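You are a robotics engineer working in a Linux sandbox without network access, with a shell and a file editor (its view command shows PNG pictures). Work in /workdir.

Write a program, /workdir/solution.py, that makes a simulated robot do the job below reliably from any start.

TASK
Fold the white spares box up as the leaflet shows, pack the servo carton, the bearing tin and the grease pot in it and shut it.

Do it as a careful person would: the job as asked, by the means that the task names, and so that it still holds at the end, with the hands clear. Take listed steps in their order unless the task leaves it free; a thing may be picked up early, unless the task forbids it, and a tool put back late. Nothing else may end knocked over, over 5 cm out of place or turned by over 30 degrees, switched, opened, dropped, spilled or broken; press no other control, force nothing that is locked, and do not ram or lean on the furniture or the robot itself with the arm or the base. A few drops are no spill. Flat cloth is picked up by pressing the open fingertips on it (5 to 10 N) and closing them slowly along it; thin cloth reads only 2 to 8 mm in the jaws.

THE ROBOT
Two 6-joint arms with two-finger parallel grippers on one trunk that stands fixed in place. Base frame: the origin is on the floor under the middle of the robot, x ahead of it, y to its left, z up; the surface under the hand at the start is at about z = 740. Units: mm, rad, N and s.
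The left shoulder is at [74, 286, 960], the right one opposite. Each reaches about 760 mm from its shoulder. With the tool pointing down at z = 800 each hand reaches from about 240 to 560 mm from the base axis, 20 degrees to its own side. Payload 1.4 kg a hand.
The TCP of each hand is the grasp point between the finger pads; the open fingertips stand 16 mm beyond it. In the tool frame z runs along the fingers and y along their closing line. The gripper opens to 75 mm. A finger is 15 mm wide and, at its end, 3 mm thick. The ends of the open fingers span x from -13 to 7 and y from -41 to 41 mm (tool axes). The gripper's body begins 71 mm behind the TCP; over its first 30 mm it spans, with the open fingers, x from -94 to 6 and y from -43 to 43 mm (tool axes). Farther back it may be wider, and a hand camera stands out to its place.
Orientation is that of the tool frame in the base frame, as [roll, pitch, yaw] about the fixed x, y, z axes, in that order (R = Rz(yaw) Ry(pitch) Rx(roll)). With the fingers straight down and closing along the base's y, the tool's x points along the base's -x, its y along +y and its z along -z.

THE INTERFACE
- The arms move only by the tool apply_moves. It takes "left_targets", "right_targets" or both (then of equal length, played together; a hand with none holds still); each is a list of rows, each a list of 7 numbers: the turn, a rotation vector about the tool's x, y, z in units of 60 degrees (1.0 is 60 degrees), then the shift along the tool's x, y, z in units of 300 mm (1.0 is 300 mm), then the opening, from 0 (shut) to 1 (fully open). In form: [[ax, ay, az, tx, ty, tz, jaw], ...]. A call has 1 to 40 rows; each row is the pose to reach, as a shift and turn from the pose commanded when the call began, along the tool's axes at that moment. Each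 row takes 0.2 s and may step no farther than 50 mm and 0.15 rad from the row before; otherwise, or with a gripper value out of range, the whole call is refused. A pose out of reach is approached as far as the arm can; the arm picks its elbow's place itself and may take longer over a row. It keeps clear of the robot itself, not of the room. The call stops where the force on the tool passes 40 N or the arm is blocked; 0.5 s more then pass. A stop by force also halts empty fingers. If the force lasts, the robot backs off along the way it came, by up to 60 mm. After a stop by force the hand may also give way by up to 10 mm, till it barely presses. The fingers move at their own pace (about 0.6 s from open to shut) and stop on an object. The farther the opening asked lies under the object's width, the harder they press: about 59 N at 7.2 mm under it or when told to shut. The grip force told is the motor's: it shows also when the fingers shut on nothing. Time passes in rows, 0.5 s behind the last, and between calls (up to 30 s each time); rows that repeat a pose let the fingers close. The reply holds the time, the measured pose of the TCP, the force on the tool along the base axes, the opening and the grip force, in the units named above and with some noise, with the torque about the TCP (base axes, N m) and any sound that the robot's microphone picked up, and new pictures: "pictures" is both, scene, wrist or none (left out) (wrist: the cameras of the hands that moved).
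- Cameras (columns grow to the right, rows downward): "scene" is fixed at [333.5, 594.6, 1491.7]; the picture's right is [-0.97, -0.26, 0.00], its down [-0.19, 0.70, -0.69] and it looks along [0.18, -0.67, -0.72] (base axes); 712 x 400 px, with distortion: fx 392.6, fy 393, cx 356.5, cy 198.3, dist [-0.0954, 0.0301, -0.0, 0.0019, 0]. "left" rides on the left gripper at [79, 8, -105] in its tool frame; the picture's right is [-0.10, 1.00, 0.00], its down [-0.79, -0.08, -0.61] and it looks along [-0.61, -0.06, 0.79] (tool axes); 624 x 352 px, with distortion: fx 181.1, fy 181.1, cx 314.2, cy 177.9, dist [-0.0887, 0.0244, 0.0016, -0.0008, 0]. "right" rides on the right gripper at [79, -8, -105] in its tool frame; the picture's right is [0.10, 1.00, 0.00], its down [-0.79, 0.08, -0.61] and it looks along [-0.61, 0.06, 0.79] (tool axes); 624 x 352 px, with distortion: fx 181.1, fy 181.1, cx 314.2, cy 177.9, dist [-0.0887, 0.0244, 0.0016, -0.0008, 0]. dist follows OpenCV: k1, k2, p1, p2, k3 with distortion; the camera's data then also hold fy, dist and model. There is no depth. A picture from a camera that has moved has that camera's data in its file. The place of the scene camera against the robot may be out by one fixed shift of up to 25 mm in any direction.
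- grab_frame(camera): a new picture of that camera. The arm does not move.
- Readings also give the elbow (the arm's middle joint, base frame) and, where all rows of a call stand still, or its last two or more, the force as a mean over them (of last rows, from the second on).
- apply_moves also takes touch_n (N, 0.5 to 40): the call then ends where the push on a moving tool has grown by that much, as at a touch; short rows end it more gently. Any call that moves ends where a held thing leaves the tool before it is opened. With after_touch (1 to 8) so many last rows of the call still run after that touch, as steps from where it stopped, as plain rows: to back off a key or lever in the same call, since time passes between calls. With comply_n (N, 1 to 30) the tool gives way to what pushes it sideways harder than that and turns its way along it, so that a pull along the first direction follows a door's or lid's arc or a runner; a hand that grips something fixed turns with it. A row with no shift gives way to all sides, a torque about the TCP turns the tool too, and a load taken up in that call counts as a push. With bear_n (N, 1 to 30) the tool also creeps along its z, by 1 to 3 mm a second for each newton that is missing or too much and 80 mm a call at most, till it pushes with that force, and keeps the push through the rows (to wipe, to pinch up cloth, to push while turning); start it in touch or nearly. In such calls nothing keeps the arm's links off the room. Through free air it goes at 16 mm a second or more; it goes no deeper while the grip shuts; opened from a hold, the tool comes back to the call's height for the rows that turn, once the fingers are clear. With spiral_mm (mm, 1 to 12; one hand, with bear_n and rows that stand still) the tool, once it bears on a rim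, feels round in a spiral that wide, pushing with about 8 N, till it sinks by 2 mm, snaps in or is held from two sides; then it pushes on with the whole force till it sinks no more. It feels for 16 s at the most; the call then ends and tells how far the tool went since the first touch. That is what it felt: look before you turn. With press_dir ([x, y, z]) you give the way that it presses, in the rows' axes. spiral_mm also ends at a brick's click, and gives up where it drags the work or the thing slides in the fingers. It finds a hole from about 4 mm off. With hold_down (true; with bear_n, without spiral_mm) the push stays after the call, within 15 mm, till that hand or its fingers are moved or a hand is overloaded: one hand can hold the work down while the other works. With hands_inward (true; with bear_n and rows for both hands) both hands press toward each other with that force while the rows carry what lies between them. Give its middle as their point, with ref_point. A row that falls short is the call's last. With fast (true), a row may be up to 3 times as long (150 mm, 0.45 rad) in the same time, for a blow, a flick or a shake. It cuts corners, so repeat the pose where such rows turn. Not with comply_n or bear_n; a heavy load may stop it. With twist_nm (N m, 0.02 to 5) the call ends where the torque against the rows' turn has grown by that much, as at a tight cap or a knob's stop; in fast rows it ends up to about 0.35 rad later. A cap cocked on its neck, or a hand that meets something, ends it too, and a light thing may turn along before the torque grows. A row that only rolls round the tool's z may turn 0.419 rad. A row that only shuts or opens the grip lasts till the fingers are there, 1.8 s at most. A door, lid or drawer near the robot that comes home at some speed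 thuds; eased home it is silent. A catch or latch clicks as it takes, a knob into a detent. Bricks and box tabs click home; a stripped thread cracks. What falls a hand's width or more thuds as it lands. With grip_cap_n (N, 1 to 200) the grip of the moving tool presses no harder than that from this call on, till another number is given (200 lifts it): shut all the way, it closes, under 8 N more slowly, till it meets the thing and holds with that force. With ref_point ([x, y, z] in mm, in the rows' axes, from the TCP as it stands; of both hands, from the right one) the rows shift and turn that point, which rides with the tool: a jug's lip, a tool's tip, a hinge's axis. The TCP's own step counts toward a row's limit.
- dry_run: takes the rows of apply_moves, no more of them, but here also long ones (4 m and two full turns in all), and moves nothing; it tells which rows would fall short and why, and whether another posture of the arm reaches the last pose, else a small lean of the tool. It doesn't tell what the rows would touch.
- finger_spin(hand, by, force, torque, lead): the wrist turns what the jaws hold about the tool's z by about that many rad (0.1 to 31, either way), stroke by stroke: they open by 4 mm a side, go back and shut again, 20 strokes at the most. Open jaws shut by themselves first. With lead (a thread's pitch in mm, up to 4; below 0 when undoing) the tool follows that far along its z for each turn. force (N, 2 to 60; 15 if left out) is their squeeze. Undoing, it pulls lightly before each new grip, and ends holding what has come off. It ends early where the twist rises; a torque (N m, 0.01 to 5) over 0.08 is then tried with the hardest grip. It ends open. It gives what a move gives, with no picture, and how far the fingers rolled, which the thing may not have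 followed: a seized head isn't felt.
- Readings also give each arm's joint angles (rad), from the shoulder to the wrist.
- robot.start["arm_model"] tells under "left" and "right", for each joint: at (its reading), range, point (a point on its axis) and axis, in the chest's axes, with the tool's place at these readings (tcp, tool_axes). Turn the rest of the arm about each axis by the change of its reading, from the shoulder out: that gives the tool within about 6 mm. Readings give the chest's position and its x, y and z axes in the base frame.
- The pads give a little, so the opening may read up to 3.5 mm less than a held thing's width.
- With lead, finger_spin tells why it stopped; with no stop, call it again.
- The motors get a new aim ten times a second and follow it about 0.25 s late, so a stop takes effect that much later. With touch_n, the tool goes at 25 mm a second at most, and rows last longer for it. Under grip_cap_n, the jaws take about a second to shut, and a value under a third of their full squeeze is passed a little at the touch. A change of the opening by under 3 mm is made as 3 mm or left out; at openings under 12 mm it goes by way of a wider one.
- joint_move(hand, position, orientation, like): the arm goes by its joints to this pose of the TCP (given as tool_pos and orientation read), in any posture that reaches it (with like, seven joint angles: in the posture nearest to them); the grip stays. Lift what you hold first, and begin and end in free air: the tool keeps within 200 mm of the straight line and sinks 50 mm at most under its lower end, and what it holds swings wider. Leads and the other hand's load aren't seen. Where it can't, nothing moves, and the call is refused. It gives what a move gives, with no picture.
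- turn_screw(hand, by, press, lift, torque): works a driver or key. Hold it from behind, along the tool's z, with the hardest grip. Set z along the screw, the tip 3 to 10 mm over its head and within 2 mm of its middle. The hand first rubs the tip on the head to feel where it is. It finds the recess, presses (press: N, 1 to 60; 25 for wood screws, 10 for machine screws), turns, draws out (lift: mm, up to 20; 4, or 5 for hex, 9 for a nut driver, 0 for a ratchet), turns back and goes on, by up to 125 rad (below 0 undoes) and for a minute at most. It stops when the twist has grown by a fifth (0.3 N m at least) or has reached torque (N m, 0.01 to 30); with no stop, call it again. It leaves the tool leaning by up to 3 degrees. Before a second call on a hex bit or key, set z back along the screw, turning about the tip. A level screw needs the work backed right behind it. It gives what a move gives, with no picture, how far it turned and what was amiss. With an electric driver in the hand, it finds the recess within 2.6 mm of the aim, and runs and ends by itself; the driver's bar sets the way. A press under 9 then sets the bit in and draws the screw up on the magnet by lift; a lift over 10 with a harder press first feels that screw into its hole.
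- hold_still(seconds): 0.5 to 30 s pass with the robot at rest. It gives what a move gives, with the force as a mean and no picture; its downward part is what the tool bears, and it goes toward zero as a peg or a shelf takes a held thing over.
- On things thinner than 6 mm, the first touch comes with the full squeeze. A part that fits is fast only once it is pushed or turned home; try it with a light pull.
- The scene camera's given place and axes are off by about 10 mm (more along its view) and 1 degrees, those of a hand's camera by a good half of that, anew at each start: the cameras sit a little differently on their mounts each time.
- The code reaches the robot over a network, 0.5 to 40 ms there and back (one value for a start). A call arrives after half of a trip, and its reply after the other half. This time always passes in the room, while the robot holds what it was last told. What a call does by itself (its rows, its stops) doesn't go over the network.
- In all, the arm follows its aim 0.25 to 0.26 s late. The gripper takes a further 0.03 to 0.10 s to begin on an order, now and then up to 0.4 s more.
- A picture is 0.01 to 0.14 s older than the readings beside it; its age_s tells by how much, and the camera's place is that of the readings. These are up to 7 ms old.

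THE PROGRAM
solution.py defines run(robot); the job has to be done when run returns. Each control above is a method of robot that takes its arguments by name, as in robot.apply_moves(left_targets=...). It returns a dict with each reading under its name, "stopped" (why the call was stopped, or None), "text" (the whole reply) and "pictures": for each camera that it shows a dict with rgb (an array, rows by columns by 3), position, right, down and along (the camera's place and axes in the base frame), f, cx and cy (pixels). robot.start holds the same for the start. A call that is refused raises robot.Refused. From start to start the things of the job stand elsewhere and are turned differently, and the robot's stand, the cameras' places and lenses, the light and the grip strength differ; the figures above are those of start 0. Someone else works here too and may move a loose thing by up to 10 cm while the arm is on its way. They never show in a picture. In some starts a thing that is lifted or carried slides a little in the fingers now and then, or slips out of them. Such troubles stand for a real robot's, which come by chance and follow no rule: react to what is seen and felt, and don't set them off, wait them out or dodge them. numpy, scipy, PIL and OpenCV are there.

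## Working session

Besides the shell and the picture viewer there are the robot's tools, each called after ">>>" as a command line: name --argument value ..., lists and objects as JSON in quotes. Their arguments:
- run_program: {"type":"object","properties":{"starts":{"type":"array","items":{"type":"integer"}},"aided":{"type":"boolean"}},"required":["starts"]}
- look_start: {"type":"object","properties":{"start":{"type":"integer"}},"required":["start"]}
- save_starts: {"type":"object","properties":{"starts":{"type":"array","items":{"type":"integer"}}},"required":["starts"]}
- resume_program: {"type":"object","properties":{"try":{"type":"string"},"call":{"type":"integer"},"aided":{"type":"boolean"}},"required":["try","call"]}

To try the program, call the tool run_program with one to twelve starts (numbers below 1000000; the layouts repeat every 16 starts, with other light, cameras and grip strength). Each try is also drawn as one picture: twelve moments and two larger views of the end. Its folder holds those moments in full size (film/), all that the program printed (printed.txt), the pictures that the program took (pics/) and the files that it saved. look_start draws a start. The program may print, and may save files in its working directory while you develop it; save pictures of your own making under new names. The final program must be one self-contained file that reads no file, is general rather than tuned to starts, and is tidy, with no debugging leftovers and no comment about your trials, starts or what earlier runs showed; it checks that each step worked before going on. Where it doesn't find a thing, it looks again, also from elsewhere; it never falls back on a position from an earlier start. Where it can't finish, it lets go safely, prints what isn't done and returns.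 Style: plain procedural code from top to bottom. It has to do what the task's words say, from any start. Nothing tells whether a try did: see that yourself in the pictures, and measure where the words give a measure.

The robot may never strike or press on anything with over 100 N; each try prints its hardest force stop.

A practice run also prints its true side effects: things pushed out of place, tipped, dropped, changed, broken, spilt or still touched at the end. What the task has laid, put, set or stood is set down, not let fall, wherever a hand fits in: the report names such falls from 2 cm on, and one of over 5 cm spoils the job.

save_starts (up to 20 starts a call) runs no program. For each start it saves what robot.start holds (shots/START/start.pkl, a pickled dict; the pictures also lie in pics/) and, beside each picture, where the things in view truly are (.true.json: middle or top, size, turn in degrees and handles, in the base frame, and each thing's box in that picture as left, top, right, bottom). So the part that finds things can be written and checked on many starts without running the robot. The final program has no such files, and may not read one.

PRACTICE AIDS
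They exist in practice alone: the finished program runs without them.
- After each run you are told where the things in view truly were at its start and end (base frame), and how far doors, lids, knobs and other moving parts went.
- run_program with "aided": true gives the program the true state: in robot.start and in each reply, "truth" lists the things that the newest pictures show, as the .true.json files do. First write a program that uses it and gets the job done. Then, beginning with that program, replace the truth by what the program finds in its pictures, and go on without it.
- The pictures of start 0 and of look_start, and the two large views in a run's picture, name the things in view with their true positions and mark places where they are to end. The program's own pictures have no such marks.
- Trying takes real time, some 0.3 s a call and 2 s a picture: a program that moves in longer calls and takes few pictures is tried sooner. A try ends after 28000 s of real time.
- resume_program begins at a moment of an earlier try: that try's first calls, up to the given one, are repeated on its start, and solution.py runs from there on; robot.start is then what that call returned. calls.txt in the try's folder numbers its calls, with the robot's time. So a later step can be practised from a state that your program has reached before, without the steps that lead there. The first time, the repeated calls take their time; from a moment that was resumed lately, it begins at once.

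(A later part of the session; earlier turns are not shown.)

```bash
cd /workdir; ls; ls dev runs; cat dev/core.py
```

```text
dev
mk.sh
o.sh
pics
rs.py
runs
shots
solution.py
start0
dev:
cam.py
core.py
dbg.py
e1.py
e2.py
fitarm.py
fitguard.py
flat.py
kin.py
lib0.py
res.pkl
view.py
x0.py
x1.py
x2.py
x3.py

runs:
002_start0
003_start14
004_start14
005_start7
006_start7
007_start7
008_start7
009_start14
010_start7
011_start7
"""Fold the spares box, pack the three parts and shut it.

Lengths are in mm.  The box frame has its origin on the table under the middle
of the floor panel, y toward the lid and z up.  A hand's pose is the middle of
its fingertips and the tool's axes.
"""
import cv2
import numpy as np
from scipy.spatial.transform import Rotation

HANDS = ("left", "right")
TABLE = 740.0
CARD = 3.0
TIP = 16.0
JAW = 75.0
DOWN = np.diag([-1.0, 1.0, -1.0])
UP = np.array([0.0, 0.0, 1.0])
JOINTS = [0, 1, 3, 4, 5, 6]
DEADBAND = np.array([5.0, 12.0, 10.0, 7.0, 6.0, 9.0]) / 1000
STIFFNESS = np.array([80.0, 80.0, 80.0, 10.0, 10.0, 10.0]) * 1000

# What the program knows: the robot, the arms' state and the filter's estimate.
S = {}


class Trouble(Exception):
    """A step did not work."""


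# ---------------------------------------------------------------- geometry

def vec(*values):
    return np.array(values, float)


def rot(turn):
    return cv2.Rodrigues(np.asarray(turn, float))[0]


def rotvec(matrix):
    return Rotation.from_matrix(matrix).as_rotvec()


def about(axis, degrees):
    return rot(np.eye(3)["xyz".index(axis)] * np.radians(degrees))


def unit(v):
    return v / (np.linalg.norm(v, axis=-1, keepdims=True) + 1e-12)


def blank_panels():
    """The die-cut blank: name -> (parent, point on the crease, outward way, outline)."""
    def strip(half0, y0, half1, y1):
        return [(-half0, y0), (half0, y0), (half1, y1), (-half1, y1)]

    panels = {
        "floor": (None, None, None, strip(91.5, -74.1, 91.5, 74.1)),
        "front": ("floor", (0, -74.1), (0, -1), strip(90.7, -74.1, 90.7, -125)),
        "top": ("front", (0, -125), (0, -1), strip(88.4, -125, 88.4, -132)),
        "inner": ("top", (0, -132), (0, -1), strip(88.2, -132, 85.3, -180.5)),
        "back": ("floor", (0, 74.1), (0, 1), strip(90.5, 74.1, 90.5, 125.1)),
        "lid": ("back", (0, 125.1), (0, 1), strip(87.2, 125.1, 87.2, 262.6)),
        "flap": ("lid", (0, 262.6), (0, 1), strip(81.3, 262.6, 70, 306)),
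    }
    for s, tag in ((-1, "-"), (1, "+")):
        wall = [(91.5, -70.7), (142, -70.7), (142, 70.7), (91.5, 70.7)]
        ear = [(93.6, 70.7), (140, 70.7), (140, 111.5), (131, 129.7), (93.6, 129.7)]
        wing = [(87.2, 131), (100, 136.5), (113.5, 152), (128.5, 179.5), (128.5, 240), (87.2, 257)]
        tab = [(32, -180.5), (67, -180.5), (66, -184), (33, -184)]
        panels["side" + tag] = ("floor", (91.5 * s, 0), (s, 0), [(x * s, y) for x, y in wall])
        for e, end in ((-1, "front"), (1, "back")):
            panels[end + " ear" + tag] = ("side" + tag, (117 * s, 70.7 * e), (0, e),
                                          [(x * s, y * e) for x, y in ear])
        panels["wing" + tag] = ("lid", (87.2 * s, 194), (s, 0), [(x * s, y) for x, y in wing])
        panels["tab" + tag] = ("inner", None, None, [(x * s, y) for x, y in tab])
    for name, (parent, point, way, outline) in panels.items():
        outline = np.array(outline, float)
        if cv2.contourArea(outline.astype(np.float32), oriented=True) < 0:
            outline = outline[::-1]
        panels[name] = (parent, point, way, outline)
    return panels


PANELS = blank_panels()
CREASES = [name for name in PANELS if PANELS[name][1] is not None]

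# Places in the filter's state.  An arm has joint offsets, joint sag and its camera's mount.
ARM = {"left": 0, "right": 18}
SCENE, BOX, FOLD = 36, 42, 48
SHAKE = FOLD + len(CREASES)
STATES = SHAKE + 6


def box_frame(x=None):
    x = S["x"] if x is None else x
    return x[BOX:BOX + 3] + UP * TABLE, rot([x[BOX + 3], x[BOX + 4], 0]) @ rot(UP * x[BOX + 5])


def fold(name):
    return float(np.degrees(S["x"][FOLD + CREASES.index(name)]))


def panel_frames(x):
    """Per panel (origin, axes) that take the flat blank's coordinates to the base frame."""
    origin, axes = box_frame(x)
    frames = {"floor": (origin + axes[:, 2] * CARD / 2, axes)}
    for name, (parent, point, way, _) in PANELS.items():
        if parent is not None:
            origin, axes = frames[parent]
            if point is not None:
                turn = rot(np.cross(vec(*way, 0), UP) * x[FOLD + CREASES.index(name)])
                pivot = vec(*point, 0)
                origin, axes = origin + axes @ (pivot - turn @ pivot), axes @ turn
            frames[name] = (origin, axes)
    return frames


# -------------------------------------------------------------- kinematics

def forward(hand, q):
    """Fingertip place, tool axes, and each joint's axis and point."""
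    model = S["model"][hand]
    turn, shift, axes, points = np.eye(3), np.zeros(3), [], []
    for axis, point, angle in zip(model["axes"], model["points"], q - model["at"]):
        axes.append(turn @ axis)
        points.append(turn @ point + shift)
        step = rot(axis * angle)
        shift = shift + turn @ (point - step @ point)
        turn = turn @ step
    return turn @ model["tip"] + shift, turn @ model["tool"], np.array(axes), np.array(points)


def inverse(hand, tip, tool, q):
    """Joint angles for a pose, and by how much (mm) they miss it within the joints' range."""
    low, high = S["model"][hand]["range"].T
    for _ in range(40):
        now, axes_now, axes, points = forward(hand, q)
        error = np.r_[tip - now, 150 * rotvec(tool @ axes_now.T)]
        if np.abs(error).max() < 0.02:
            break
        jac = np.vstack([np.cross(axes, now - points).T, 150 * axes.T])
        step = np.linalg.solve(jac.T @ jac + 10 * np.eye(6), jac.T @ error)
        q = np.clip(q + step * min(1.0, 0.3 / np.abs(step).max()), low, high)
    return q, float(np.linalg.norm(error))


def sag_levers(hand, q):
    """How the hand's weight loads each joint, in dm about its usual lever."""
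    tip, tool, axes, points = forward(hand, q)
    levers = np.cross(axes, tip + tool @ vec(-40, 0, -110) - points)[:, 2]
    return (levers - vec(0, -400, -280, 0, 0, 0)) / 100


def true_joints(hand, q, x=None):
    x = S["x"] if x is None else x
    k = ARM[hand]
    return q + x[k:k + 6] + x[k + 6:k + 12] * sag_levers(hand, q)


def motor_joints(hand, tip, tool, q):
    """The readings at which the hand truly has this pose, and how far (mm) it falls short."""
    miss = 0.0
    for _ in range(2):
        off_tip, off_tool = forward(hand, true_joints(hand, q))[:2]
        read_tip, read_tool = forward(hand, q)[:2]
        q, miss = inverse(hand, tip + read_tip - off_tip, read_tool @ off_tool.T @ tool, q)
    off = true_joints(hand, q) - q
    for _ in range(2):
        now, axes_now, axes, points = forward(hand, q + off)
        jac = np.vstack([np.cross(axes, now - points).T, 150 * axes.T])
        error = np.r_[tip - now, 150 * rotvec(tool @ axes_now.T)]
        if miss < 1:
            q = q + np.linalg.solve(jac.T @ jac + 10 * np.eye(6), jac.T @ error)
    return q, miss


def read_pose(hand, reply):
    tool = Rotation.from_euler("xyz", reply[hand + "_orientation"]).as_matrix()
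    return np.array(reply[hand + "_tool_pos"]) + tool[:, 2] * TIP, tool


def read_joints(hand, reply=None):
    reply = reply or S["reply"]
    rough = np.array(reply[hand + "_joint angles"])[JOINTS]
    fine, miss = inverse(hand, *read_pose(hand, reply), rough)
    return fine if miss < 1 and np.abs(fine - rough).max() < 0.02 else rough


def hand_pose(hand):
    """Where the hand truly is."""
    return forward(hand, true_joints(hand, read_joints(hand)))[:2]


def aimed_pose(hand):
    """Where the hand was last sent."""
    return forward(hand, true_joints(hand, S["aim"][hand]))[:2]


def begin(robot):
    start = robot.start
    S.update(robot=robot, reply=start, model={}, aim={}, sent={}, jaw={}, drift={}, push={}, mount={})
    for hand in HANDS:
        model, chest = start["arm_model"][hand], np.array(start["chest position"])
        tool = Rotation.from_matrix(np.array(model["tool_axes"]).T).as_matrix()
        S["model"][hand] = {
            "at": np.array(model["at"])[JOINTS], "axes": unit(np.array(model["axis"])[JOINTS]),
            "points": np.array(model["point"])[JOINTS] + chest, "tool": tool,
            "tip": np.array(model["tcp"]) + chest + tool[:, 2] * TIP,
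            "range": np.array(model["range"])[JOINTS] + vec(0.09, -0.09)}
        S["aim"][hand] = read_joints(hand)
        S["sent"][hand] = read_pose(hand, start)
        S["jaw"][hand] = start[hand + "_opening"]
        S["drift"][hand] = np.zeros(6)
        S["push"][hand] = np.zeros(3)
    arm = [0.03, 0.04, 0.04, 0.06, 0.04, 0.03, 1e-5, 0.006, 0.006, 0.01, 0.01, 0.005, 6, 4, 7, 0.01, 0.01, 0.01]
    spread = arm + arm + [20] * 3 + [0.02] * 3 + [40, 40, 0.2, 0.001, 0.001, 0.1] + [0.004] * len(CREASES) + [1] * 6
    S["x"], S["cov"] = np.zeros(STATES), np.diag(np.square(spread))


# ------------------------------------------------------------------ motion

def plan(hand, poses, forces):
    """Poses to command so that the soft, sticky joints pass through the given ones."""
    q, drift, steps = S["aim"][hand], S["drift"][hand], []
    for (tip, tool, jaw), force in zip(poses, forces):
        before = q
        q, miss = motor_joints(hand, tip, tool, q)
        if miss > 3:
            raise Trouble("the %s hand does not reach %s" % (hand, np.round(tip)))
        drift = np.clip(drift + (q - before) / (0.25 * DEADBAND), -1, 1)
        _, _, axes, points = forward(hand, q)
        lead = drift * DEADBAND + np.cross(axes, tip - points) @ force / STIFFNESS
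        steps.append((forward(hand, q + lead)[:2], jaw, q, drift, force))
    return steps


def row(sent, pose, jaw):
    (tip0, tool0), (tip, tool) = sent, pose
    shift = tool0.T @ (tip - tool[:, 2] * TIP - tip0 + tool0[:, 2] * TIP) / 300
    turn = rotvec(tool0.T @ tool) / (np.pi / 3)
    return [float(v) for v in (*turn, *shift, np.clip(jaw / JAW, 0, 1))]


def resync(hand):
    """After a move fell short: make the commanded pose a known one again."""
    tip, tool = read_pose(hand, S["reply"])
    try:
        S["reply"] = S["robot"].joint_move(
            hand=hand, position=[float(v) for v in tip - tool[:, 2] * TIP],
            orientation=[float(v) for v in Rotation.from_matrix(tool).as_euler("xyz")])
    except S["robot"].Refused:
        pass
    S["sent"][hand], S["aim"][hand] = (tip, tool), read_joints(hand)
    S["drift"][hand], S["push"][hand] = np.zeros(6), np.zeros(3)


def move(paths, step=30.0, rest=0, push=None, **options):
    """Take each hand through its (tip, tool, jaw) poses; push: hand -> force (N) to end with."""
    now = {hand: (*aimed_pose(hand), S["jaw"][hand]) for hand in paths}
    poses = {hand: [] for hand in paths}
    for i in range(max(len(path) for path in paths.values())):
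        goal = {hand: path[min(i, len(path) - 1)] for hand, path in paths.items()}
        turns = {hand: rotvec(now[hand][1].T @ goal[hand][1]) for hand in paths}
        count = max(max(np.linalg.norm(goal[hand][0] - now[hand][0]) / step,
                        np.linalg.norm(turns[hand]) / min(0.11, step / 120)) for hand in paths)
        count = max(1, int(np.ceil(count - 1e-6)))
        for hand in paths:
            (tip0, tool0, jaw0), (tip, _, jaw) = now[hand], goal[hand]
            poses[hand] += [(tip0 + f * (tip - tip0), tool0 @ rot(f * turns[hand]), jaw0 + f * (jaw - jaw0))
                            for f in np.arange(1, count + 1) / count]
        now = goal
    steps = {}
    for hand in paths:
        force0, force = S["push"][hand], (push or {}).get(hand, S["push"][hand])
        changes = int(np.ceil(np.linalg.norm(force - force0) / 3))
        extra = max([rest] + [int(np.ceil(np.linalg.norm(f - S["push"][h]) / 3)) - len(poses[hand])
                              for h, f in (push or {}).items()])
        poses[hand] += poses[hand][-1:] * extra
        shares = np.minimum(1, np.arange(1, len(poses[hand]) + 1) / max(1, changes))
        steps[hand] = plan(hand, poses[hand], [force0 + f * (force - force0) for f in shares])
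    for first in range(0, len(steps[next(iter(paths))]), 40):
        batch = {hand: steps[hand][first:first + 40] for hand in paths}
        rows = {hand + "_targets": [row(S["sent"][hand], pose, jaw) for pose, jaw, *_ in batch[hand]]
                for hand in paths}
        reply = S["reply"] = S["robot"].apply_moves(**rows, **options)
        for hand in paths:
            S["sent"][hand], S["jaw"][hand], S["aim"][hand], S["drift"][hand], S["push"][hand] = batch[hand][-1]
        note("move", reply)
< truncated lines 346-364 >
...ot"].apply_moves(**rows)
        S["sent"][hand], S["drift"][hand] = pose, lead / DEADBAND
        note("settle", S["reply"])


# ------------------------------------------------------------------ vision

def camera_pose(camera, shot, x):
    """Place and axes (columns: right, down, along) of a camera, with its errors applied."""
    if camera == "scene":
        place = shot["position"] + x[SCENE:SCENE + 3]
        axes = rot(x[SCENE + 3:SCENE + 6]) @ np.array([shot["right"], shot["down"], shot["along"]]).T
        return place, axes
    k = ARM[camera] + 12
    tip, tool = forward(camera, true_joints(camera, shot["joints"], x))[:2]
    tip, tool = tip + x[SHAKE:SHAKE + 3], rot(x[SHAKE + 3:]) @ tool
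    place, axes = S["mount"][camera]
    return tip + tool @ (place + x[k:k + 3]), tool @ rot(x[k + 3:k + 6]) @ axes


def project(shot, pose, points):
    local = (points - pose[0]) @ pose[1]
    depth = np.maximum(local[..., 2], 1.0)
    u, v = local[..., 0] / depth, local[..., 1] / depth
    k1, k2, p1, p2, k3 = shot.get("dist", np.zeros(5))
    r = np.minimum(u * u + v * v, 9.0)
    gain = 1 + r * (k1 + r * (k2 + r * k3))
    return np.stack([shot["f"] * (u * gain + 2 * p1 * u * v + p2 * (r + 2 * u * u)) + shot["cx"],
                     shot.get("fy", shot["f"]) * (v * gain + p1 * (r + 2 * v * v) + 2 * p2 * u * v) + shot["cy"]], -1)


def sample(image, pixels, border=cv2.BORDER_REPLICATE):
    pixels = pixels.astype(np.float32)
    return cv2.remap(image, pixels[..., 0], pixels[..., 1], cv2.INTER_LINEAR, borderMode=border)


def snap(camera):
    reply = S["robot"].grab_frame(camera=camera)
    shot = dict(reply["pictures"][camera], camera=camera)
    shot["smooth"] = cv2.GaussianBlur(shot["rgb"].astype(np.float32), (0, 0), 0.7)
    if camera != "scene":
        readings = reply if camera + "_tool_pos" in reply else S["reply"]
        shot["joints"] = read_joints(camera, readings)
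        if camera not in S["mount"]:
            tip, tool = read_pose(camera, readings)
            axes = Rotation.from_matrix(np.array([shot["right"], shot["down"], shot["along"]]).T).as_matrix()
            S["mount"][camera] = (tool.T @ (shot["position"] - tip), tool.T @ axes)
    note("snap", reply, shot)
    return shot


def warmth(colour):
    return (colour[..., 0] - colour[..., 2]) / (colour[..., 0] + colour[..., 2] + 1)


def first_panel(frames, eye, points):
    """Along each ray from the eye through a point: share of the way to the nearest card."""
    nearest = np.full(len(points), np.inf)
    for name, (origin, axes) in frames.items():
        start, rays = (eye - origin) @ axes, (points - eye) @ axes
        share = -start[2] / np.where(np.abs(rays[:, 2]) < 1e-9, 1e-9, rays[:, 2])
        hits = start[:2] + share[:, None] * rays[:, :2]
        outline = PANELS[name][3]
        sides = unit(np.roll(outline, -1, 0) - outline)
        gaps = hits[:, None] - outline
        inside = (sides[:, 0] * gaps[..., 1] - sides[:, 1] * gaps[..., 0] > -0.3).all(1) & (share > 0)
        nearest = np.where(inside, np.minimum(nearest, share), nearest)
    return nearest


def outline_points(spacing=5.0):
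    """Points along every panel's edges: panel, place, way along the edge."""
    names, places, ways = [], [], []
    for name, (_, _, _, outline) in PANELS.items():
        for a, b in zip(outline, np.roll(outline, -1, 0)):
            length = np.linalg.norm(b - a)
            count = int((length - 4) / spacing)
            for i in range(count):
                names.append(name)
                places.append(vec(*(a + (b - a) * (2 + (i + 0.5) / count * (length - 4)) / length), 0))
                ways.append(vec(*(b - a) / length, 0))
    return np.array(names), np.array(places), np.array(ways)


EDGE_PANEL, EDGE_PLACE, EDGE_WAY = outline_points()


def silhouette(shot, x):
    """The card's outline against the table as the camera should see it."""
    frames, pose = panel_frames(x), camera_pose(shot["camera"], shot, x)
    points, ways, outs = np.zeros((3, len(EDGE_PLACE), 3))
    facing = np.zeros(len(EDGE_PLACE))
    for name, (origin, axes) in frames.items():
        own = EDGE_PANEL == name
        height = (pose[0] - origin) @ axes[:, 2]
        points[own] = origin + (EDGE_PLACE[own] + UP * np.sign(height) * CARD / 2) @ axes.T
        ways[own] = EDGE_WAY[own] @ axes.T
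        outs[own] = np.cross(EDGE_WAY[own], UP) @ axes.T
        facing[own] = abs(height)
    pixels = project(shot, pose, points)
    slope = np.stack([project(shot, pose, points + 0.1 * d) - pixels for d in np.eye(3)], -1) / 0.1
    along = np.einsum("nij,nj->ni", slope, ways)
    normals = unit(along[:, ::-1] * vec(1, -1))
    normals *= np.sign(np.einsum("ni,nij,nj->n", normals, slope, outs))[:, None]
    gains = np.einsum("ni,nij->nj", normals, slope)
    scale = np.linalg.norm(gains, axis=1) + 1e-9
    distance = np.linalg.norm(points - pose[0], axis=1)
    height, width = shot["rgb"].shape[:2]
    keep = ((points - pose[0]) @ pose[1][:, 2] > 0.42 * distance) & (facing > 0.1 * distance)
    keep &= (pixels > 3).all(1) & (pixels < vec(width - 4, height - 4)).all(1)
    across = gains / scale[:, None]
    for gap in (2.5 + 0.5 / scale, 3.0 + 2.5 / scale):
        keep &= np.isinf(first_panel(frames, pose[0], points + across * gap[:, None]))
    weights = np.minimum(1.0, np.linalg.norm(along, axis=1) * 5 / 4)
    return {"panels": EDGE_PANEL[keep], "points": points[keep], "pixels": pixels[keep], "normals": normals[keep],
            "gains": gains[keep], "weights": weights[keep], "frames": frames, "pose": pose}


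def edge_jacobian(shot, x, view):
    """How far each outline point moves across its edge (px) for a change of each state."""
    points, gains, camera = view["points"], view["gains"], shot["camera"]
    jac = np.zeros((len(points), STATES))

    def turning(pivot):
        return np.cross(points - pivot, gains)

    jac[:, BOX:BOX + 3], jac[:, BOX + 3:BOX + 6] = gains, turning(box_frame(x)[0])
    for name in set(view["panels"]):
        own, part = view["panels"] == name, name
        while part != "floor":
            parent, point, way, _ = PANELS[part]
            if point is not None:
                origin, axes = view["frames"][parent]
                axis = axes @ np.cross(vec(*way, 0), UP)
                jac[own, FOLD + CREASES.index(part)] = turning(origin + axes @ vec(*point, 0))[own] @ axis
            part = parent
    eye = view["pose"][0]
    if camera == "scene":
        jac[:, SCENE:SCENE + 3], jac[:, SCENE + 3:SCENE + 6] = -gains, -turning(eye)
    else:
        k = ARM[camera]
        tip, tool, axes, pivots = forward(camera, true_joints(camera, shot["joints"], x))
        jac[:, k:k + 6] = -np.stack([turning(pivot) @ axis for axis, pivot in zip(axes, pivots)], 1)
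        jac[:, k + 6:k + 12] = jac[:, k:k + 6] * sag_levers(camera, shot["joints"])
        jac[:, k + 12:k + 15], jac[:, k + 15:k + 18] = -gains @ tool, -turning(eye) @ tool
        jac[:, SHAKE:SHAKE + 3], jac[:, SHAKE + 3:] = -gains, -turning(tip)
    return jac


def edge_strength(shot, view, offsets):
    """Per outline point and offset (px): how much it looks like card giving way to table."""
    colours = sample(shot["smooth"], view["pixels"][:, None] + offsets[None, :, None] * view["normals"][:, None])
    blue, warm = np.log(colours[..., 2] + 15), warmth(colours)
    drop = colours[:, 3:-7, 2] - colours[:, 7:-3, 2]
    browner = warm[:, 10:] - warm[:, :-10]
    fits = (browner > 0.07) & (blue[:, :-10] - blue[:, 10:] > 0.12)
    return offsets[5:-5], drop / (colours[:, :-10, 2] + 15), fits


def find_edges(shot, view, reach):
    """Offset (px) of the best edge within reach of each outline point, and whether there is one."""
    widest = np.ceil(reach.max())
    offsets, drop, fits = edge_strength(shot, view, np.arange(-widest - 3, widest + 3.1, 0.5))
    score = np.minimum(drop, 0.3 + 0.1 * drop) * fits * (np.abs(offsets) <= reach[:, None])
    score = score * (1 - 0.3 * (offsets / reach[:, None]) ** 2)
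    score[:, 1:-1] *= (drop[:, 1:-1] >= drop[:, :-2]) & (drop[:, 1:-1] >= drop[:, 2:])
    best, rows = np.argmax(score[:, 1:-1], 1) + 1, np.arange(len(score))
    before, peak, after = (drop[rows, best + i] for i in (-1, 0, 1))
    fine = np.clip(0.25 * (before - after) / np.minimum(before - 2 * peak + after, -1e-6), -0.25, 0.25)
    return offsets[best] + fine, score[rows, best] > 0.06


def loosen(index, spread, value=None):
    """Tell the filter that a state may have changed (and what it is likely to be now)."""
    S["cov"][index, index] += spread ** 2
    if value is not None:
        S["x"][index] = value


def loosen_box(shift, degrees):
    for index, spread in ((BOX, shift), (BOX + 1, shift), (BOX + 5, np.radians(degrees))):
        loosen(index, spread)


def expect(name, degrees, spread):
    loosen(FOLD + CREASES.index(name), np.radians(spread), np.radians(degrees))


def fit(shot, start=None):
    """Fit the filter's estimate to the card's outline in a picture: (state, covariance, matches, points)."""
    prior, cov = S["x"].copy(), S["cov"].copy()
    prior[SHAKE:] = 0
    cov[SHAKE:], cov[:, SHAKE:] = 0, 0
    cov[SHAKE:, SHAKE:] = np.diag(np.square([0.8, 0.8, 0.8, 0.004, 0.004, 0.004]))
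    x, known, after = (prior if start is None else start).copy(), np.linalg.inv(cov), cov
    good = found = np.zeros(0, bool)
    for limit in (30, 22, 15, 10, 6, 4, 3, 2.5):
        view = silhouette(shot, x)
        if len(view["points"]) < 5:
            return prior, cov, 0, 0
        jac = edge_jacobian(shot, x, view)
        reach = np.clip(2 + 2.5 * np.sqrt(np.einsum("ni,ij,nj->n", jac, cov, jac)), 2.5, limit)
        offsets, found = find_edges(shot, view, reach)
        change = np.zeros(STATES)
        for _ in range(5):
            misfit = offsets - jac @ change
            weights = found * view["weights"] / (1 + (misfit / (0.35 * reach)) ** 2) ** 2 / (0.4 + 0.1 * reach) ** 2
            after = np.linalg.inv(known + jac.T @ (weights[:, None] * jac))
            change = after @ (jac.T @ (weights * offsets) + known @ (prior - x))
        x = x + change
        good = found & (np.abs(offsets - jac @ change) < 1.0)
    return x, (after + after.T) / 2, int(good.sum()), len(found)


def look(*cameras):
    """Take pictures and update the estimate; gives the number of outline points that matched."""
    total = 0
    for camera in cameras:
        shot = snap(camera)
        x, cov, matches, points = fit(shot)
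        if matches >= 12:
            S["x"], S["cov"] = x, cov
            total += matches
        note("fit", None, shot, matches, points)
    return total


def top_view(shot, x, xs, ys, height):
    """The picture as seen from above, for a level plane; rows run along x, columns along y."""
    grid = np.stack([*np.meshgrid(xs, ys, indexing="ij"), np.full((len(xs), len(ys)), height)], -1)
    pose = camera_pose(shot["camera"], shot, x)
    pixels = project(shot, pose, grid)
    pixels[unit(grid - pose[0]) @ pose[1][:, 2] < 0.42] = -9
    return sample(shot["smooth"], pixels, cv2.BORDER_CONSTANT)


def match_blank(shot, yaws):
    """Search the table for the flat blank: (x, y, yaw, score)."""
    cell, half = 4.0, 90
    xs, ys = np.arange(-260, 1000, cell), np.arange(-700, 900, cell)
    view = top_view(shot, S["x"], xs, ys, TABLE + CARD)
    warm, bright = warmth(view), view[..., 0] > 55
    middle = bright & (np.abs(xs - 450) < 200)[:, None] & (np.abs(ys - 50) < 400)
    if middle.sum() < 500:
        return 0.0, 0.0, 0.0, 0.0
    split = (np.percentile(warm[middle], 8) + np.percentile(warm[middle], 85)) / 2
    card = (np.clip((split - warm) / 0.05, -1, 1) * bright).astype(np.float32)
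    best = (0.0, 0.0, 0.0, -1.0)
    for yaw in yaws:
        shape = np.zeros((2 * half + 1,) * 2, np.uint8)
        for _, _, _, outline in PANELS.values():
            corners = outline @ rot(UP * yaw)[:2, :2].T / cell + half
            cv2.fillPoly(shape, [np.round(corners[:, ::-1] * 16).astype(np.int32)], 1, shift=4)
        shape = cv2.morphologyEx(shape, cv2.MORPH_CLOSE, np.ones((3, 3)))
        rim = shape - cv2.erode(shape, np.ones((11, 11)))
        ring = cv2.dilate(shape, np.ones((11, 11))) - shape
        pattern = (0.3 * shape / shape.sum() + 0.25 * rim / rim.sum() - 0.45 * ring / ring.sum()).astype(np.float32)
        _, score, _, (j, i) = cv2.minMaxLoc(cv2.matchTemplate(card, pattern, cv2.TM_CCORR))
        if score > best[3]:
            best = (xs[i + half], ys[j + half], yaw, score)
    return best


def acquire(shot, found):
    """Fit a picture in which the flat blank was found at (x, y, yaw) by the camera's present estimate."""
    x, cov = S["x"], S["cov"]
    guess = x.copy()
    guess[[BOX, BOX + 1, BOX + 5]] = found[0], found[1], x[BOX + 5] + wrap(found[2] - x[BOX + 5])
    x, cov, matches, points = fit(shot, guess)
    note("fit", None, dict(shot, x=x), matches, points)
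    if matches < 60:
        return False
    S["x"], S["cov"] = x, cov
    return True


def wrap(angle):
    return (angle + np.pi) % (2 * np.pi) - np.pi


def find_fingertips(shot):
    """Pixels of the two open fingertips in a hand camera's picture, or None."""
    place, axes = S["mount"][shot["camera"]]
    red, tips = shot["smooth"][..., 0], []
    for side in (-1, 1):
        u, v = np.round(project(shot, (place, axes), vec(4.5, side * 38.5, 0))).astype(int)
        patch = cv2.resize(red[v - 22:v + 38, u - 24:u + 24], None, fx=4, fy=4, interpolation=cv2.INTER_LINEAR)
        dark, light = np.percentile(patch[-40:], 12), np.percentile(patch[:80], 30)
        if light < 1.6 * dark:
            return None
        _, labels, stats, _ = cv2.connectedComponentsWithStats((patch < (dark + light) / 2).astype(np.uint8))
        if len(stats) < 2:
            return None
        rows, columns = np.nonzero(labels == 1 + np.argmax(stats[1:, cv2.CC_STAT_AREA]))
        end = columns[rows < rows.min() + 8]
        if rows.min() < 8 or np.ptp(end) > 36:
            return None
        tips.append(((end.mean() + 0.5) / 4 - 0.5 + u - 24, rows.min() / 4 - 0.5 + v - 22))
    return np.array(tips)


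def fit_mount(shot, tips):
    """Correct a hand camera's mount so that the open fingertips are where it sees them."""
    hand = shot["camera"]
    k, (place, axes) = ARM[hand] + 12, S["mount"][hand]
    ends = np.array([vec(4.5, side * (S["reply"][hand + "_opening"] / 2 + 1.2), 0) for side in (-1, 1)])

    def seen(x):
        return project(shot, (place + x[k:k + 3], rot(x[k + 3:k + 6]) @ axes), ends).ravel()

    prior, x, cov = S["x"], S["x"].copy(), S["cov"]
    for _ in range(3):
        jac = np.zeros((4, STATES))
        for i in range(k, k + 6):
            jac[:, i] = (seen(x + 1e-4 * np.eye(STATES)[i]) - seen(x)) / 1e-4
        gain = cov @ jac.T @ np.linalg.inv(jac @ cov @ jac.T + np.diag([0.3, 0.6, 0.3, 0.6]) ** 2)
        x = prior + gain @ (tips.ravel() - seen(x) + jac @ (x - prior))
    S["x"], S["cov"] = x, cov - gain @ jac @ cov
```

```bash
cd /workdir; cat dev/x0.py dev/dbg.py dev/x3.py mk.sh rs.py o.sh; cat dev/view.py
```

```text
def tool_axes(heading, lean=(0, 0)):
    """Fingers down, the hand's bulk toward heading (degrees), the tips swung toward lean (degrees)."""
    return rot(np.cross(-UP, np.radians(vec(*lean, 0)))) @ about("z", heading) @ DOWN


def at(x, y, z, heading=0.0, lean=(0, 0), jaw=0.0, frame=None):
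    """A hand's pose given in the box frame."""
    origin, axes = frame or (box_frame()[0] * vec(1, 1, 0) + UP * TABLE, rot(UP * S["x"][BOX + 5]))
    return origin + axes @ vec(x, y, z), axes @ tool_axes(heading, lean), jaw


WORLD = (UP * TABLE, np.eye(3))
SIDE = {"left": 1, "right": -1}


def natural(hand, p):
    return np.degrees(np.arctan2(p[1] - 300 * SIDE[hand], p[0] - 60))


def within_reach(hand, pose):
    """The pose, leaned outward as little as the arm needs to get there."""
    tip, tool, jaw = pose
    out = unit((tip - S["model"][hand]["points"][0]) * vec(1, 1, 0))
    start = vec(S["model"][hand]["at"][0], 0.8, 1.3, 0.9, 1.57, 0)
    start[0] = np.arctan2(out[1], out[0]) * S["model"][hand]["axes"][0][2]
    for lean in range(0, 60, 3):
        leaned = rot(np.cross(-UP, out) * np.radians(lean)) @ tool
        q, miss = motor_joints(hand, tip, leaned, start)
        if miss < 1 and q[3] < S["model"][hand]["range"][3, 1] - 0.03:
            return tip, leaned, jaw
    raise Trouble("the %s hand does not reach %s" % (hand, np.round(tip)))


def easy(hand, x, y, z, turn=0.0, lean=(0, 0), jaw=JAW):
    return within_reach(hand, at(x, y, z, natural(hand, (x, y)) + turn, lean, jaw, WORLD))


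def park(*hands):
    move({h: [at(310, 370 * SIDE[h], 200, 0, jaw=JAW, frame=WORLD)] for h in hands}, step=45)


def calibrate():
    for h in HANDS:
        resync(h)
    park(*HANDS)
    shot = snap("scene")
    f = match_blank(shot, np.radians(np.arange(0, 360, 4)))
    S["x"][[BOX, BOX + 1, BOX + 5]] = f[0], f[1], wrap(f[2])
    say("scene", acquire(shot, f))
    for h in HANDS:
        c = box_frame()[0]
        s = SIDE[h]
        for i, (dx, dy, z, turn, lean) in enumerate([(-10, 0, 150, 0, (0, 0)), (40, -20, 70, 40, (0, 0)), (-20, -60, 70, -50, (0, 15)), (20, 40, 90, 70, (0, -20))]):
            move({h: [easy(h, c[0] + dx, c[1] + dy * s, z, turn * s, lean)]}, step=45, rest=1)
            shot = snap(h)
            if i == 0:
                tips = find_fingertips(shot)
                say(h, "tips", tips)
                if tips is not None:
                    fit_mount(shot, tips)
                say(acquire(shot, match_blank(shot, S["x"][BOX + 5] + np.radians(np.arange(-12, 13, 3)))))
            else:
                x, cov, m, n = fit(shot)
                say(h, m, n, "tip change", forward(h, true_joints(h, shot["joints"], x))[0] - hand_pose(h)[0], "shake", x[SHAKE:SHAKE + 3], "box", x[BOX:BOX + 2])
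                S["x"], S["cov"] = x, cov
                note("fit", None, shot, m, n)
        p, R = aimed_pose(h)
        move({h: [within_reach(h, (p + UP * 40, R, JAW))]})
        if h == "left":
            park(h)


# ---- development only
import pickle, copy
LOG=[]
def note(kind,reply,shot=None,*more):
    e={'kind':kind,'tag':S.get('tag'),'more':more,'x':S['x'].copy(),'aim':dict(S['aim']),'sent':dict(S['sent']),'drift':dict(S['drift'])}
    if reply is not None: e['reply']={k:v for k,v in reply.items() if k not in('pictures','text')}; e['text']=[l for l in reply.get('text','').split('\n') if not l.startswith(('left_','right_','chest','clock')) and 'joints allow' not in l]
    if reply is not None and 'truth' in reply: S['truth']=reply['truth']
    if kind=='snap': e['shot']={k:v for k,v in shot.items() if k!='smooth'}; e['cov']=S['cov'].astype(np.float64)
    if kind=='fit' and 'x' in shot: e['x']=shot['x']
    LOG.append(e)
OUT=[]
def say(*a):
    OUT.append(' '.join(str(np.round(v,1)) if isinstance(v,(np.ndarray,float)) else str(v) for v in a))
def dump():
    pickle.dump({'ck':CK,'log':LOG,'model':S['model'],'mount':S['mount'],'S':{k:v for k,v in S.items() if k not in('robot','reply')}},open('log.pkl','wb'))
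    open('out.txt','w').write('\n'.join(OUT)+'\n')
NAMES={'left side':'side-','right side':'side+','left front ear':'front ear-','right front ear':'front ear+','left back ear':'back ear-','right back ear':'back ear+','front wall':'front','wall top':'top','inner wall':'inner','back wall':'back','lid':'lid','lid flap':'flap','left lid wing':'wing-','right lid wing':'wing+'}
def tangles(tr=None):
    return {NAMES[t['name'][17:]]:t['now'] for t in (tr or S.get('truth',[])) if 'now' in t and t['name'][17:] in NAMES}
def tbox(tr=None):
    for t in (tr or S.get('truth',[])):
        if t['name']=='white spares box': return t['centre'],t['yaw'],t['tilt']
def tsay(label,cam='scene'):
    if cam: snap(cam)
    say(label,tbox(),{k:round(v) for k,v in tangles().items() if abs(v)>1.5})
CK={}
class Counted:
    def __init__(s,r,n): s.r=r; s.n=n; s.Refused=r.Refused; s.start=r.start
    def __getattr__(s,k):
        f=getattr(s.r,k)
        def g(**kw):
            s.n+=1
            return f(**kw)
        return g
def checkpoint(name):
    CK[name]=(S['robot'].n,copy.deepcopy({k:({a:b for a,b in v.items() if a!='pictures'} if k=='reply' else v) for k,v in S.items() if k!='robot'}))
    say('CK',name,S['robot'].n)
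def run(robot):
    try:
        if 'RESUME' in globals():
            import base64
            n,st=pickle.loads(base64.b64decode(RESUME)); S.update(st); S['robot']=Counted(robot,n)
            globals()[ENTRY]()
        else: job(Counted(robot,0))
    except Exception as e:
        import traceback; say('EXC',repr(e),[(f.name,f.lineno) for f in traceback.extract_tb(e.__traceback__)])
        try: S['tag']='exc'; tsay('at exc')
        except Exception: pass
    dump()
def inbox(h):
    o,A=box_frame(); return (hand_pose(h)[0]-o)@A
def job(robot): pass
def finger(x,y,z,heading,lean,jaw,off):
    p,R,j=at(x,y,z,heading,lean,jaw); return p-R@off,R,j
def rest():
    S['tag']='hold'
    move({'right':[within_reach('right',at(0,-160,60,110,(-5,20))),at(0,-160,6,110,(-5,20))]})
    move({'right':[at(0,-160,3,110,(-5,20))]},push={'right':vec(0,0,-10)})
    for name,heading,lean,jaw,off in (('flat15',0,(-14,0),0,vec(4.5,0,0)),('pad15',-90,(-14,0),30,vec(0,15,0)),('pad15s',-90,(-14,0),30,vec(0,15,0))):
        S['tag']=name
        f=lambda x,z: finger(x,-20,z,heading,lean,jaw,off)
        def st(l):
            p,R=hand_pose('left'); o,A=box_frame(); tsay('%s %s %s F%s'%(name,l,np.round((p+R@off-o)@A,1),S['reply']['left_force']),'left')
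        move({'left':[within_reach('left',f(150,45)),f(150,10)]},rest=1)
        settle('left'); loosen_box(2,1); look('left')
        move({'left':[f(149,0)]},push={'left':vec(0,0,-2)},step=5)
        F=1.5 if name!='pad15s' else 3
        move({'left':[f(141,0)]},push={'left':vec(-F,0,-1)},step=3,rest=1); st('edge')
        move({'left':[f(141,0)]},push={'left':vec(-F,0,0)},step=3,rest=1); st('0')
        for z in (2,4,7,11,16):
            move({'left':[f(91+np.sqrt(50**2-z*z),z)]},step=1,rest=1); st(z)
        move({'left':[f(150,16),f(165,5)]},push={'left':vec(0,0,0)},step=5); st('away')
        if tangles().get('side+',0)>5: break
#!/bin/bash
cd /workdir; cat "$@" > solution.py
#!/usr/bin/env python3
# rs.py RUN CKNAME ENTRY : append the checkpoint to solution.py; prints try and call for resume_program
import sys,glob,pickle,base64,os
d=[x for x in glob.glob('/workdir/runs/*') if int(os.path.basename(x).split('_')[0])==int(sys.argv[1])][0]
ck=pickle.load(open(d+'/log.pkl','rb'))['ck'][sys.argv[2]]
open('/workdir/solution.py','a').write('\nRESUME=%r\nENTRY=%r\n'%(base64.b64encode(pickle.dumps(ck)),sys.argv[3]))
print('try',os.path.basename(d),'call',ck[0])
#!/bin/bash
cd /workdir; for d in $(ls -d runs/* | tail -${1:-1}); do echo "== $d"; tail -n ${2:-200} $d/out.txt; done
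import sys,pickle,glob,os
sys.path.insert(0,'/workdir/dev')
import numpy as np,cv2
import core
from core import *
np.set_printoptions(precision=1,suppress=True,linewidth=170)
core.note=lambda *a:None
def load(n=None):
    ds=sorted(glob.glob('/workdir/runs/*'),key=lambda d:int(os.path.basename(d).split('_')[0]))
    d=ds[-1] if n is None else [x for x in ds if int(os.path.basename(x).split('_')[0])==int(n)][0]
    D=pickle.load(open(d+'/log.pkl','rb')); S.update(D['S']); return D['log']
def shots(L):
    out=[]
    for i,e in enumerate(L):
        if e['kind']=='snap':
            s=dict(e['shot']); s['smooth']=cv2.GaussianBlur(s['rgb'].astype(np.float32),(0,0),.7); s['i']=i; s['tag']=e['tag']; s['x0']=e['x']; s['cov0']=e['cov']; s['truth']=e['reply'].get('truth')
            s['x1']=L[i+1]['x'] if i+1<len(L) and L[i+1]['kind']=='fit' else None
            s['more']=L[i+1]['more'] if s['x1'] is not None else None
            out.append(s)
    return out
def draw(s,x=None,z=1,crop=None,gamma=.75):
    im=(255*(s['rgb']/255.)**gamma).astype(np.uint8)
    im=cv2.resize(im,None,fx=z,fy=z,interpolation=cv2.INTER_CUBIC)
    if x is not None:
        v=silhouette(s,x)
        if len(v['points']):
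            o,f=find_edges(s,v,np.full(len(v['points']),2.5))
            for p,g in zip(v['pixels'],f&(np.abs(o)<1)): cv2.circle(im,tuple(np.round(((p+.5)*z-.5)*16).astype(int)),14,(0,255,0) if g else (255,0,0),-1,shift=4)
    if crop is not None: im=im[int(crop[1]*z):int(crop[3]*z),int(crop[0]*z):int(crop[2]*z)].copy()
    if s['camera']!='scene': im=im[::-1,::-1].copy()
    cv2.putText(im,'%s %s'%(s.get('k',''),s['tag'] or ''),(4,14),0,.45,(255,255,0),1)
    return im
def sheet(ims,cols,name='a'):
    h=max(i.shape[0] for i in ims); w=max(i.shape[1] for i in ims); rows=-(-len(ims)//cols)
    W=np.zeros((rows*h,cols*w,3),np.uint8)
    for k,i in enumerate(ims): W[k//cols*h:k//cols*h+i.shape[0],k%cols*w:k%cols*w+i.shape[1]]=i
    cv2.imwrite('/workdir/pics/%s.png'%name,W[...,::-1])
def boxcrop(s,w=200,h=170):
    c=project(s,camera_pose('scene',s,s['x0']),box_frame(s['x0'])[0]+[0,0,40]); u=int(np.clip(c[0]-w/2,0,712-w)); v=int(np.clip(c[1]-h/2,0,400-h)); return (u,v,u+w,v+h)
if __name__=='__main__':
    # view.py run sel [o] : sel = python slice or comma list of shot numbers; o = overlay
    L=load(None if sys.argv[1]=='-' else sys.argv[1]); SS=shots(L)
    for k,s in enumerate(SS): s['k']=k
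    if len(sys.argv)==2:
        print(' | '.join('%d %s %s %s'%(s['k'],s['camera'][0],s['tag'],s['more'] or '') for s in SS)); sys.exit()
    sel=[s for part in sys.argv[2].split(',') for s in (eval('SS[%s]'%part) if ':' in part else [SS[int(part)]])]
    opt=sys.argv[3] if len(sys.argv)>3 else ''
    if 's' in opt: sel=[s for s in sel if s['camera']=='scene']
    if 'w' in opt: sel=[s for s in sel if s['camera']!='scene']
    big=2 if 'b' in opt else 1
    ims=[]
    for s in sel:
        x=(s['x1'] if s['x1'] is not None else s['x0']) if 'o' in opt else None
        if s['camera']=='scene': ims.append(draw(s,x,1.6*big,boxcrop(s,200 if 's' in opt else 290,170 if 's' in opt else 165)))
        else: ims.append(draw(s,x,.75*big))
    sheet(ims,max(1,(4 if 's' in opt else 3)//big+(big==2 and 's' not in opt)))
```

```bash
cd /workdir; sed -n 255,295p dev/core.py; cat shots/7/*scene*.true.json 2>/dev/null | head -c 5000; ls shots/7 shots/7/*
```

```text
    S["drift"][hand], S["push"][hand] = np.zeros(6), np.zeros(3)


def move(paths, step=30.0, rest=0, push=None, **options):
    """Take each hand through its (tip, tool, jaw) poses; push: hand -> force (N) to end with."""
    now = {hand: (*aimed_pose(hand), S["jaw"][hand]) for hand in paths}
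    poses = {hand: [] for hand in paths}
    for i in range(max(len(path) for path in paths.values())):
        goal = {hand: path[min(i, len(path) - 1)] for hand, path in paths.items()}
        turns = {hand: rotvec(now[hand][1].T @ goal[hand][1]) for hand in paths}
        count = max(max(np.linalg.norm(goal[hand][0] - now[hand][0]) / step,
                        np.linalg.norm(turns[hand]) / min(0.11, step / 120)) for hand in paths)
        count = max(1, int(np.ceil(count - 1e-6)))
        for hand in paths:
            (tip0, tool0, jaw0), (tip, _, jaw) = now[hand], goal[hand]
            poses[hand] += [(tip0 + f * (tip - tip0), tool0 @ rot(f * turns[hand]), jaw0 + f * (jaw - jaw0))
                            for f in np.arange(1, count + 1) / count]
        now = goal
    steps = {}
    for hand in paths:
        force0, force = S["push"][hand], (push or {}).get(hand, S["push"][hand])
        changes = int(np.ceil(np.linalg.norm(force - force0) / 3))
        extra = max([rest] + [int(np.ceil(np.linalg.norm(f - S["push"][h]) / 3)) - len(poses[hand])
                              for h, f in (push or {}).items()])
        poses[hand] += poses[hand][-1:] * extra
        shares = np.minimum(1, np.arange(1, len(poses[hand]) + 1) / max(1, changes))
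        steps[hand] = plan(hand, poses[hand], [force0 + f * (force - force0) for f in shares])
    for first in range(0, len(steps[next(iter(paths))]), 40):
        batch = {hand: steps[hand][first:first + 40] for hand in paths}
        rows = {hand + "_targets": [row(S["sent"][hand], pose, jaw) for pose, jaw, *_ in batch[hand]]
                for hand in paths}
        reply = S["reply"] = S["robot"].apply_moves(**rows, **options)
        for hand in paths:
            S["sent"][hand], S["jaw"][hand], S["aim"][hand], S["drift"][hand], S["push"][hand] = batch[hand][-1]
        note("move", reply)
        short = [str(value) for key, value in reply.items() if "out of reach" in key]
        if reply["stopped"] or short:
            for hand in paths:
                resync(hand)
            raise Trouble("a move ended early: %s" % (reply["stopped"] or short[0]))

shots/7/start.pkl

shots/7:
pics
start.pkl

shots/7/pics:
000_left.json
000_left.png
000_left.true.json
000_right.json
000_right.png
000_right.true.json
000_scene.json
000_scene.png
000_scene.true.json
```

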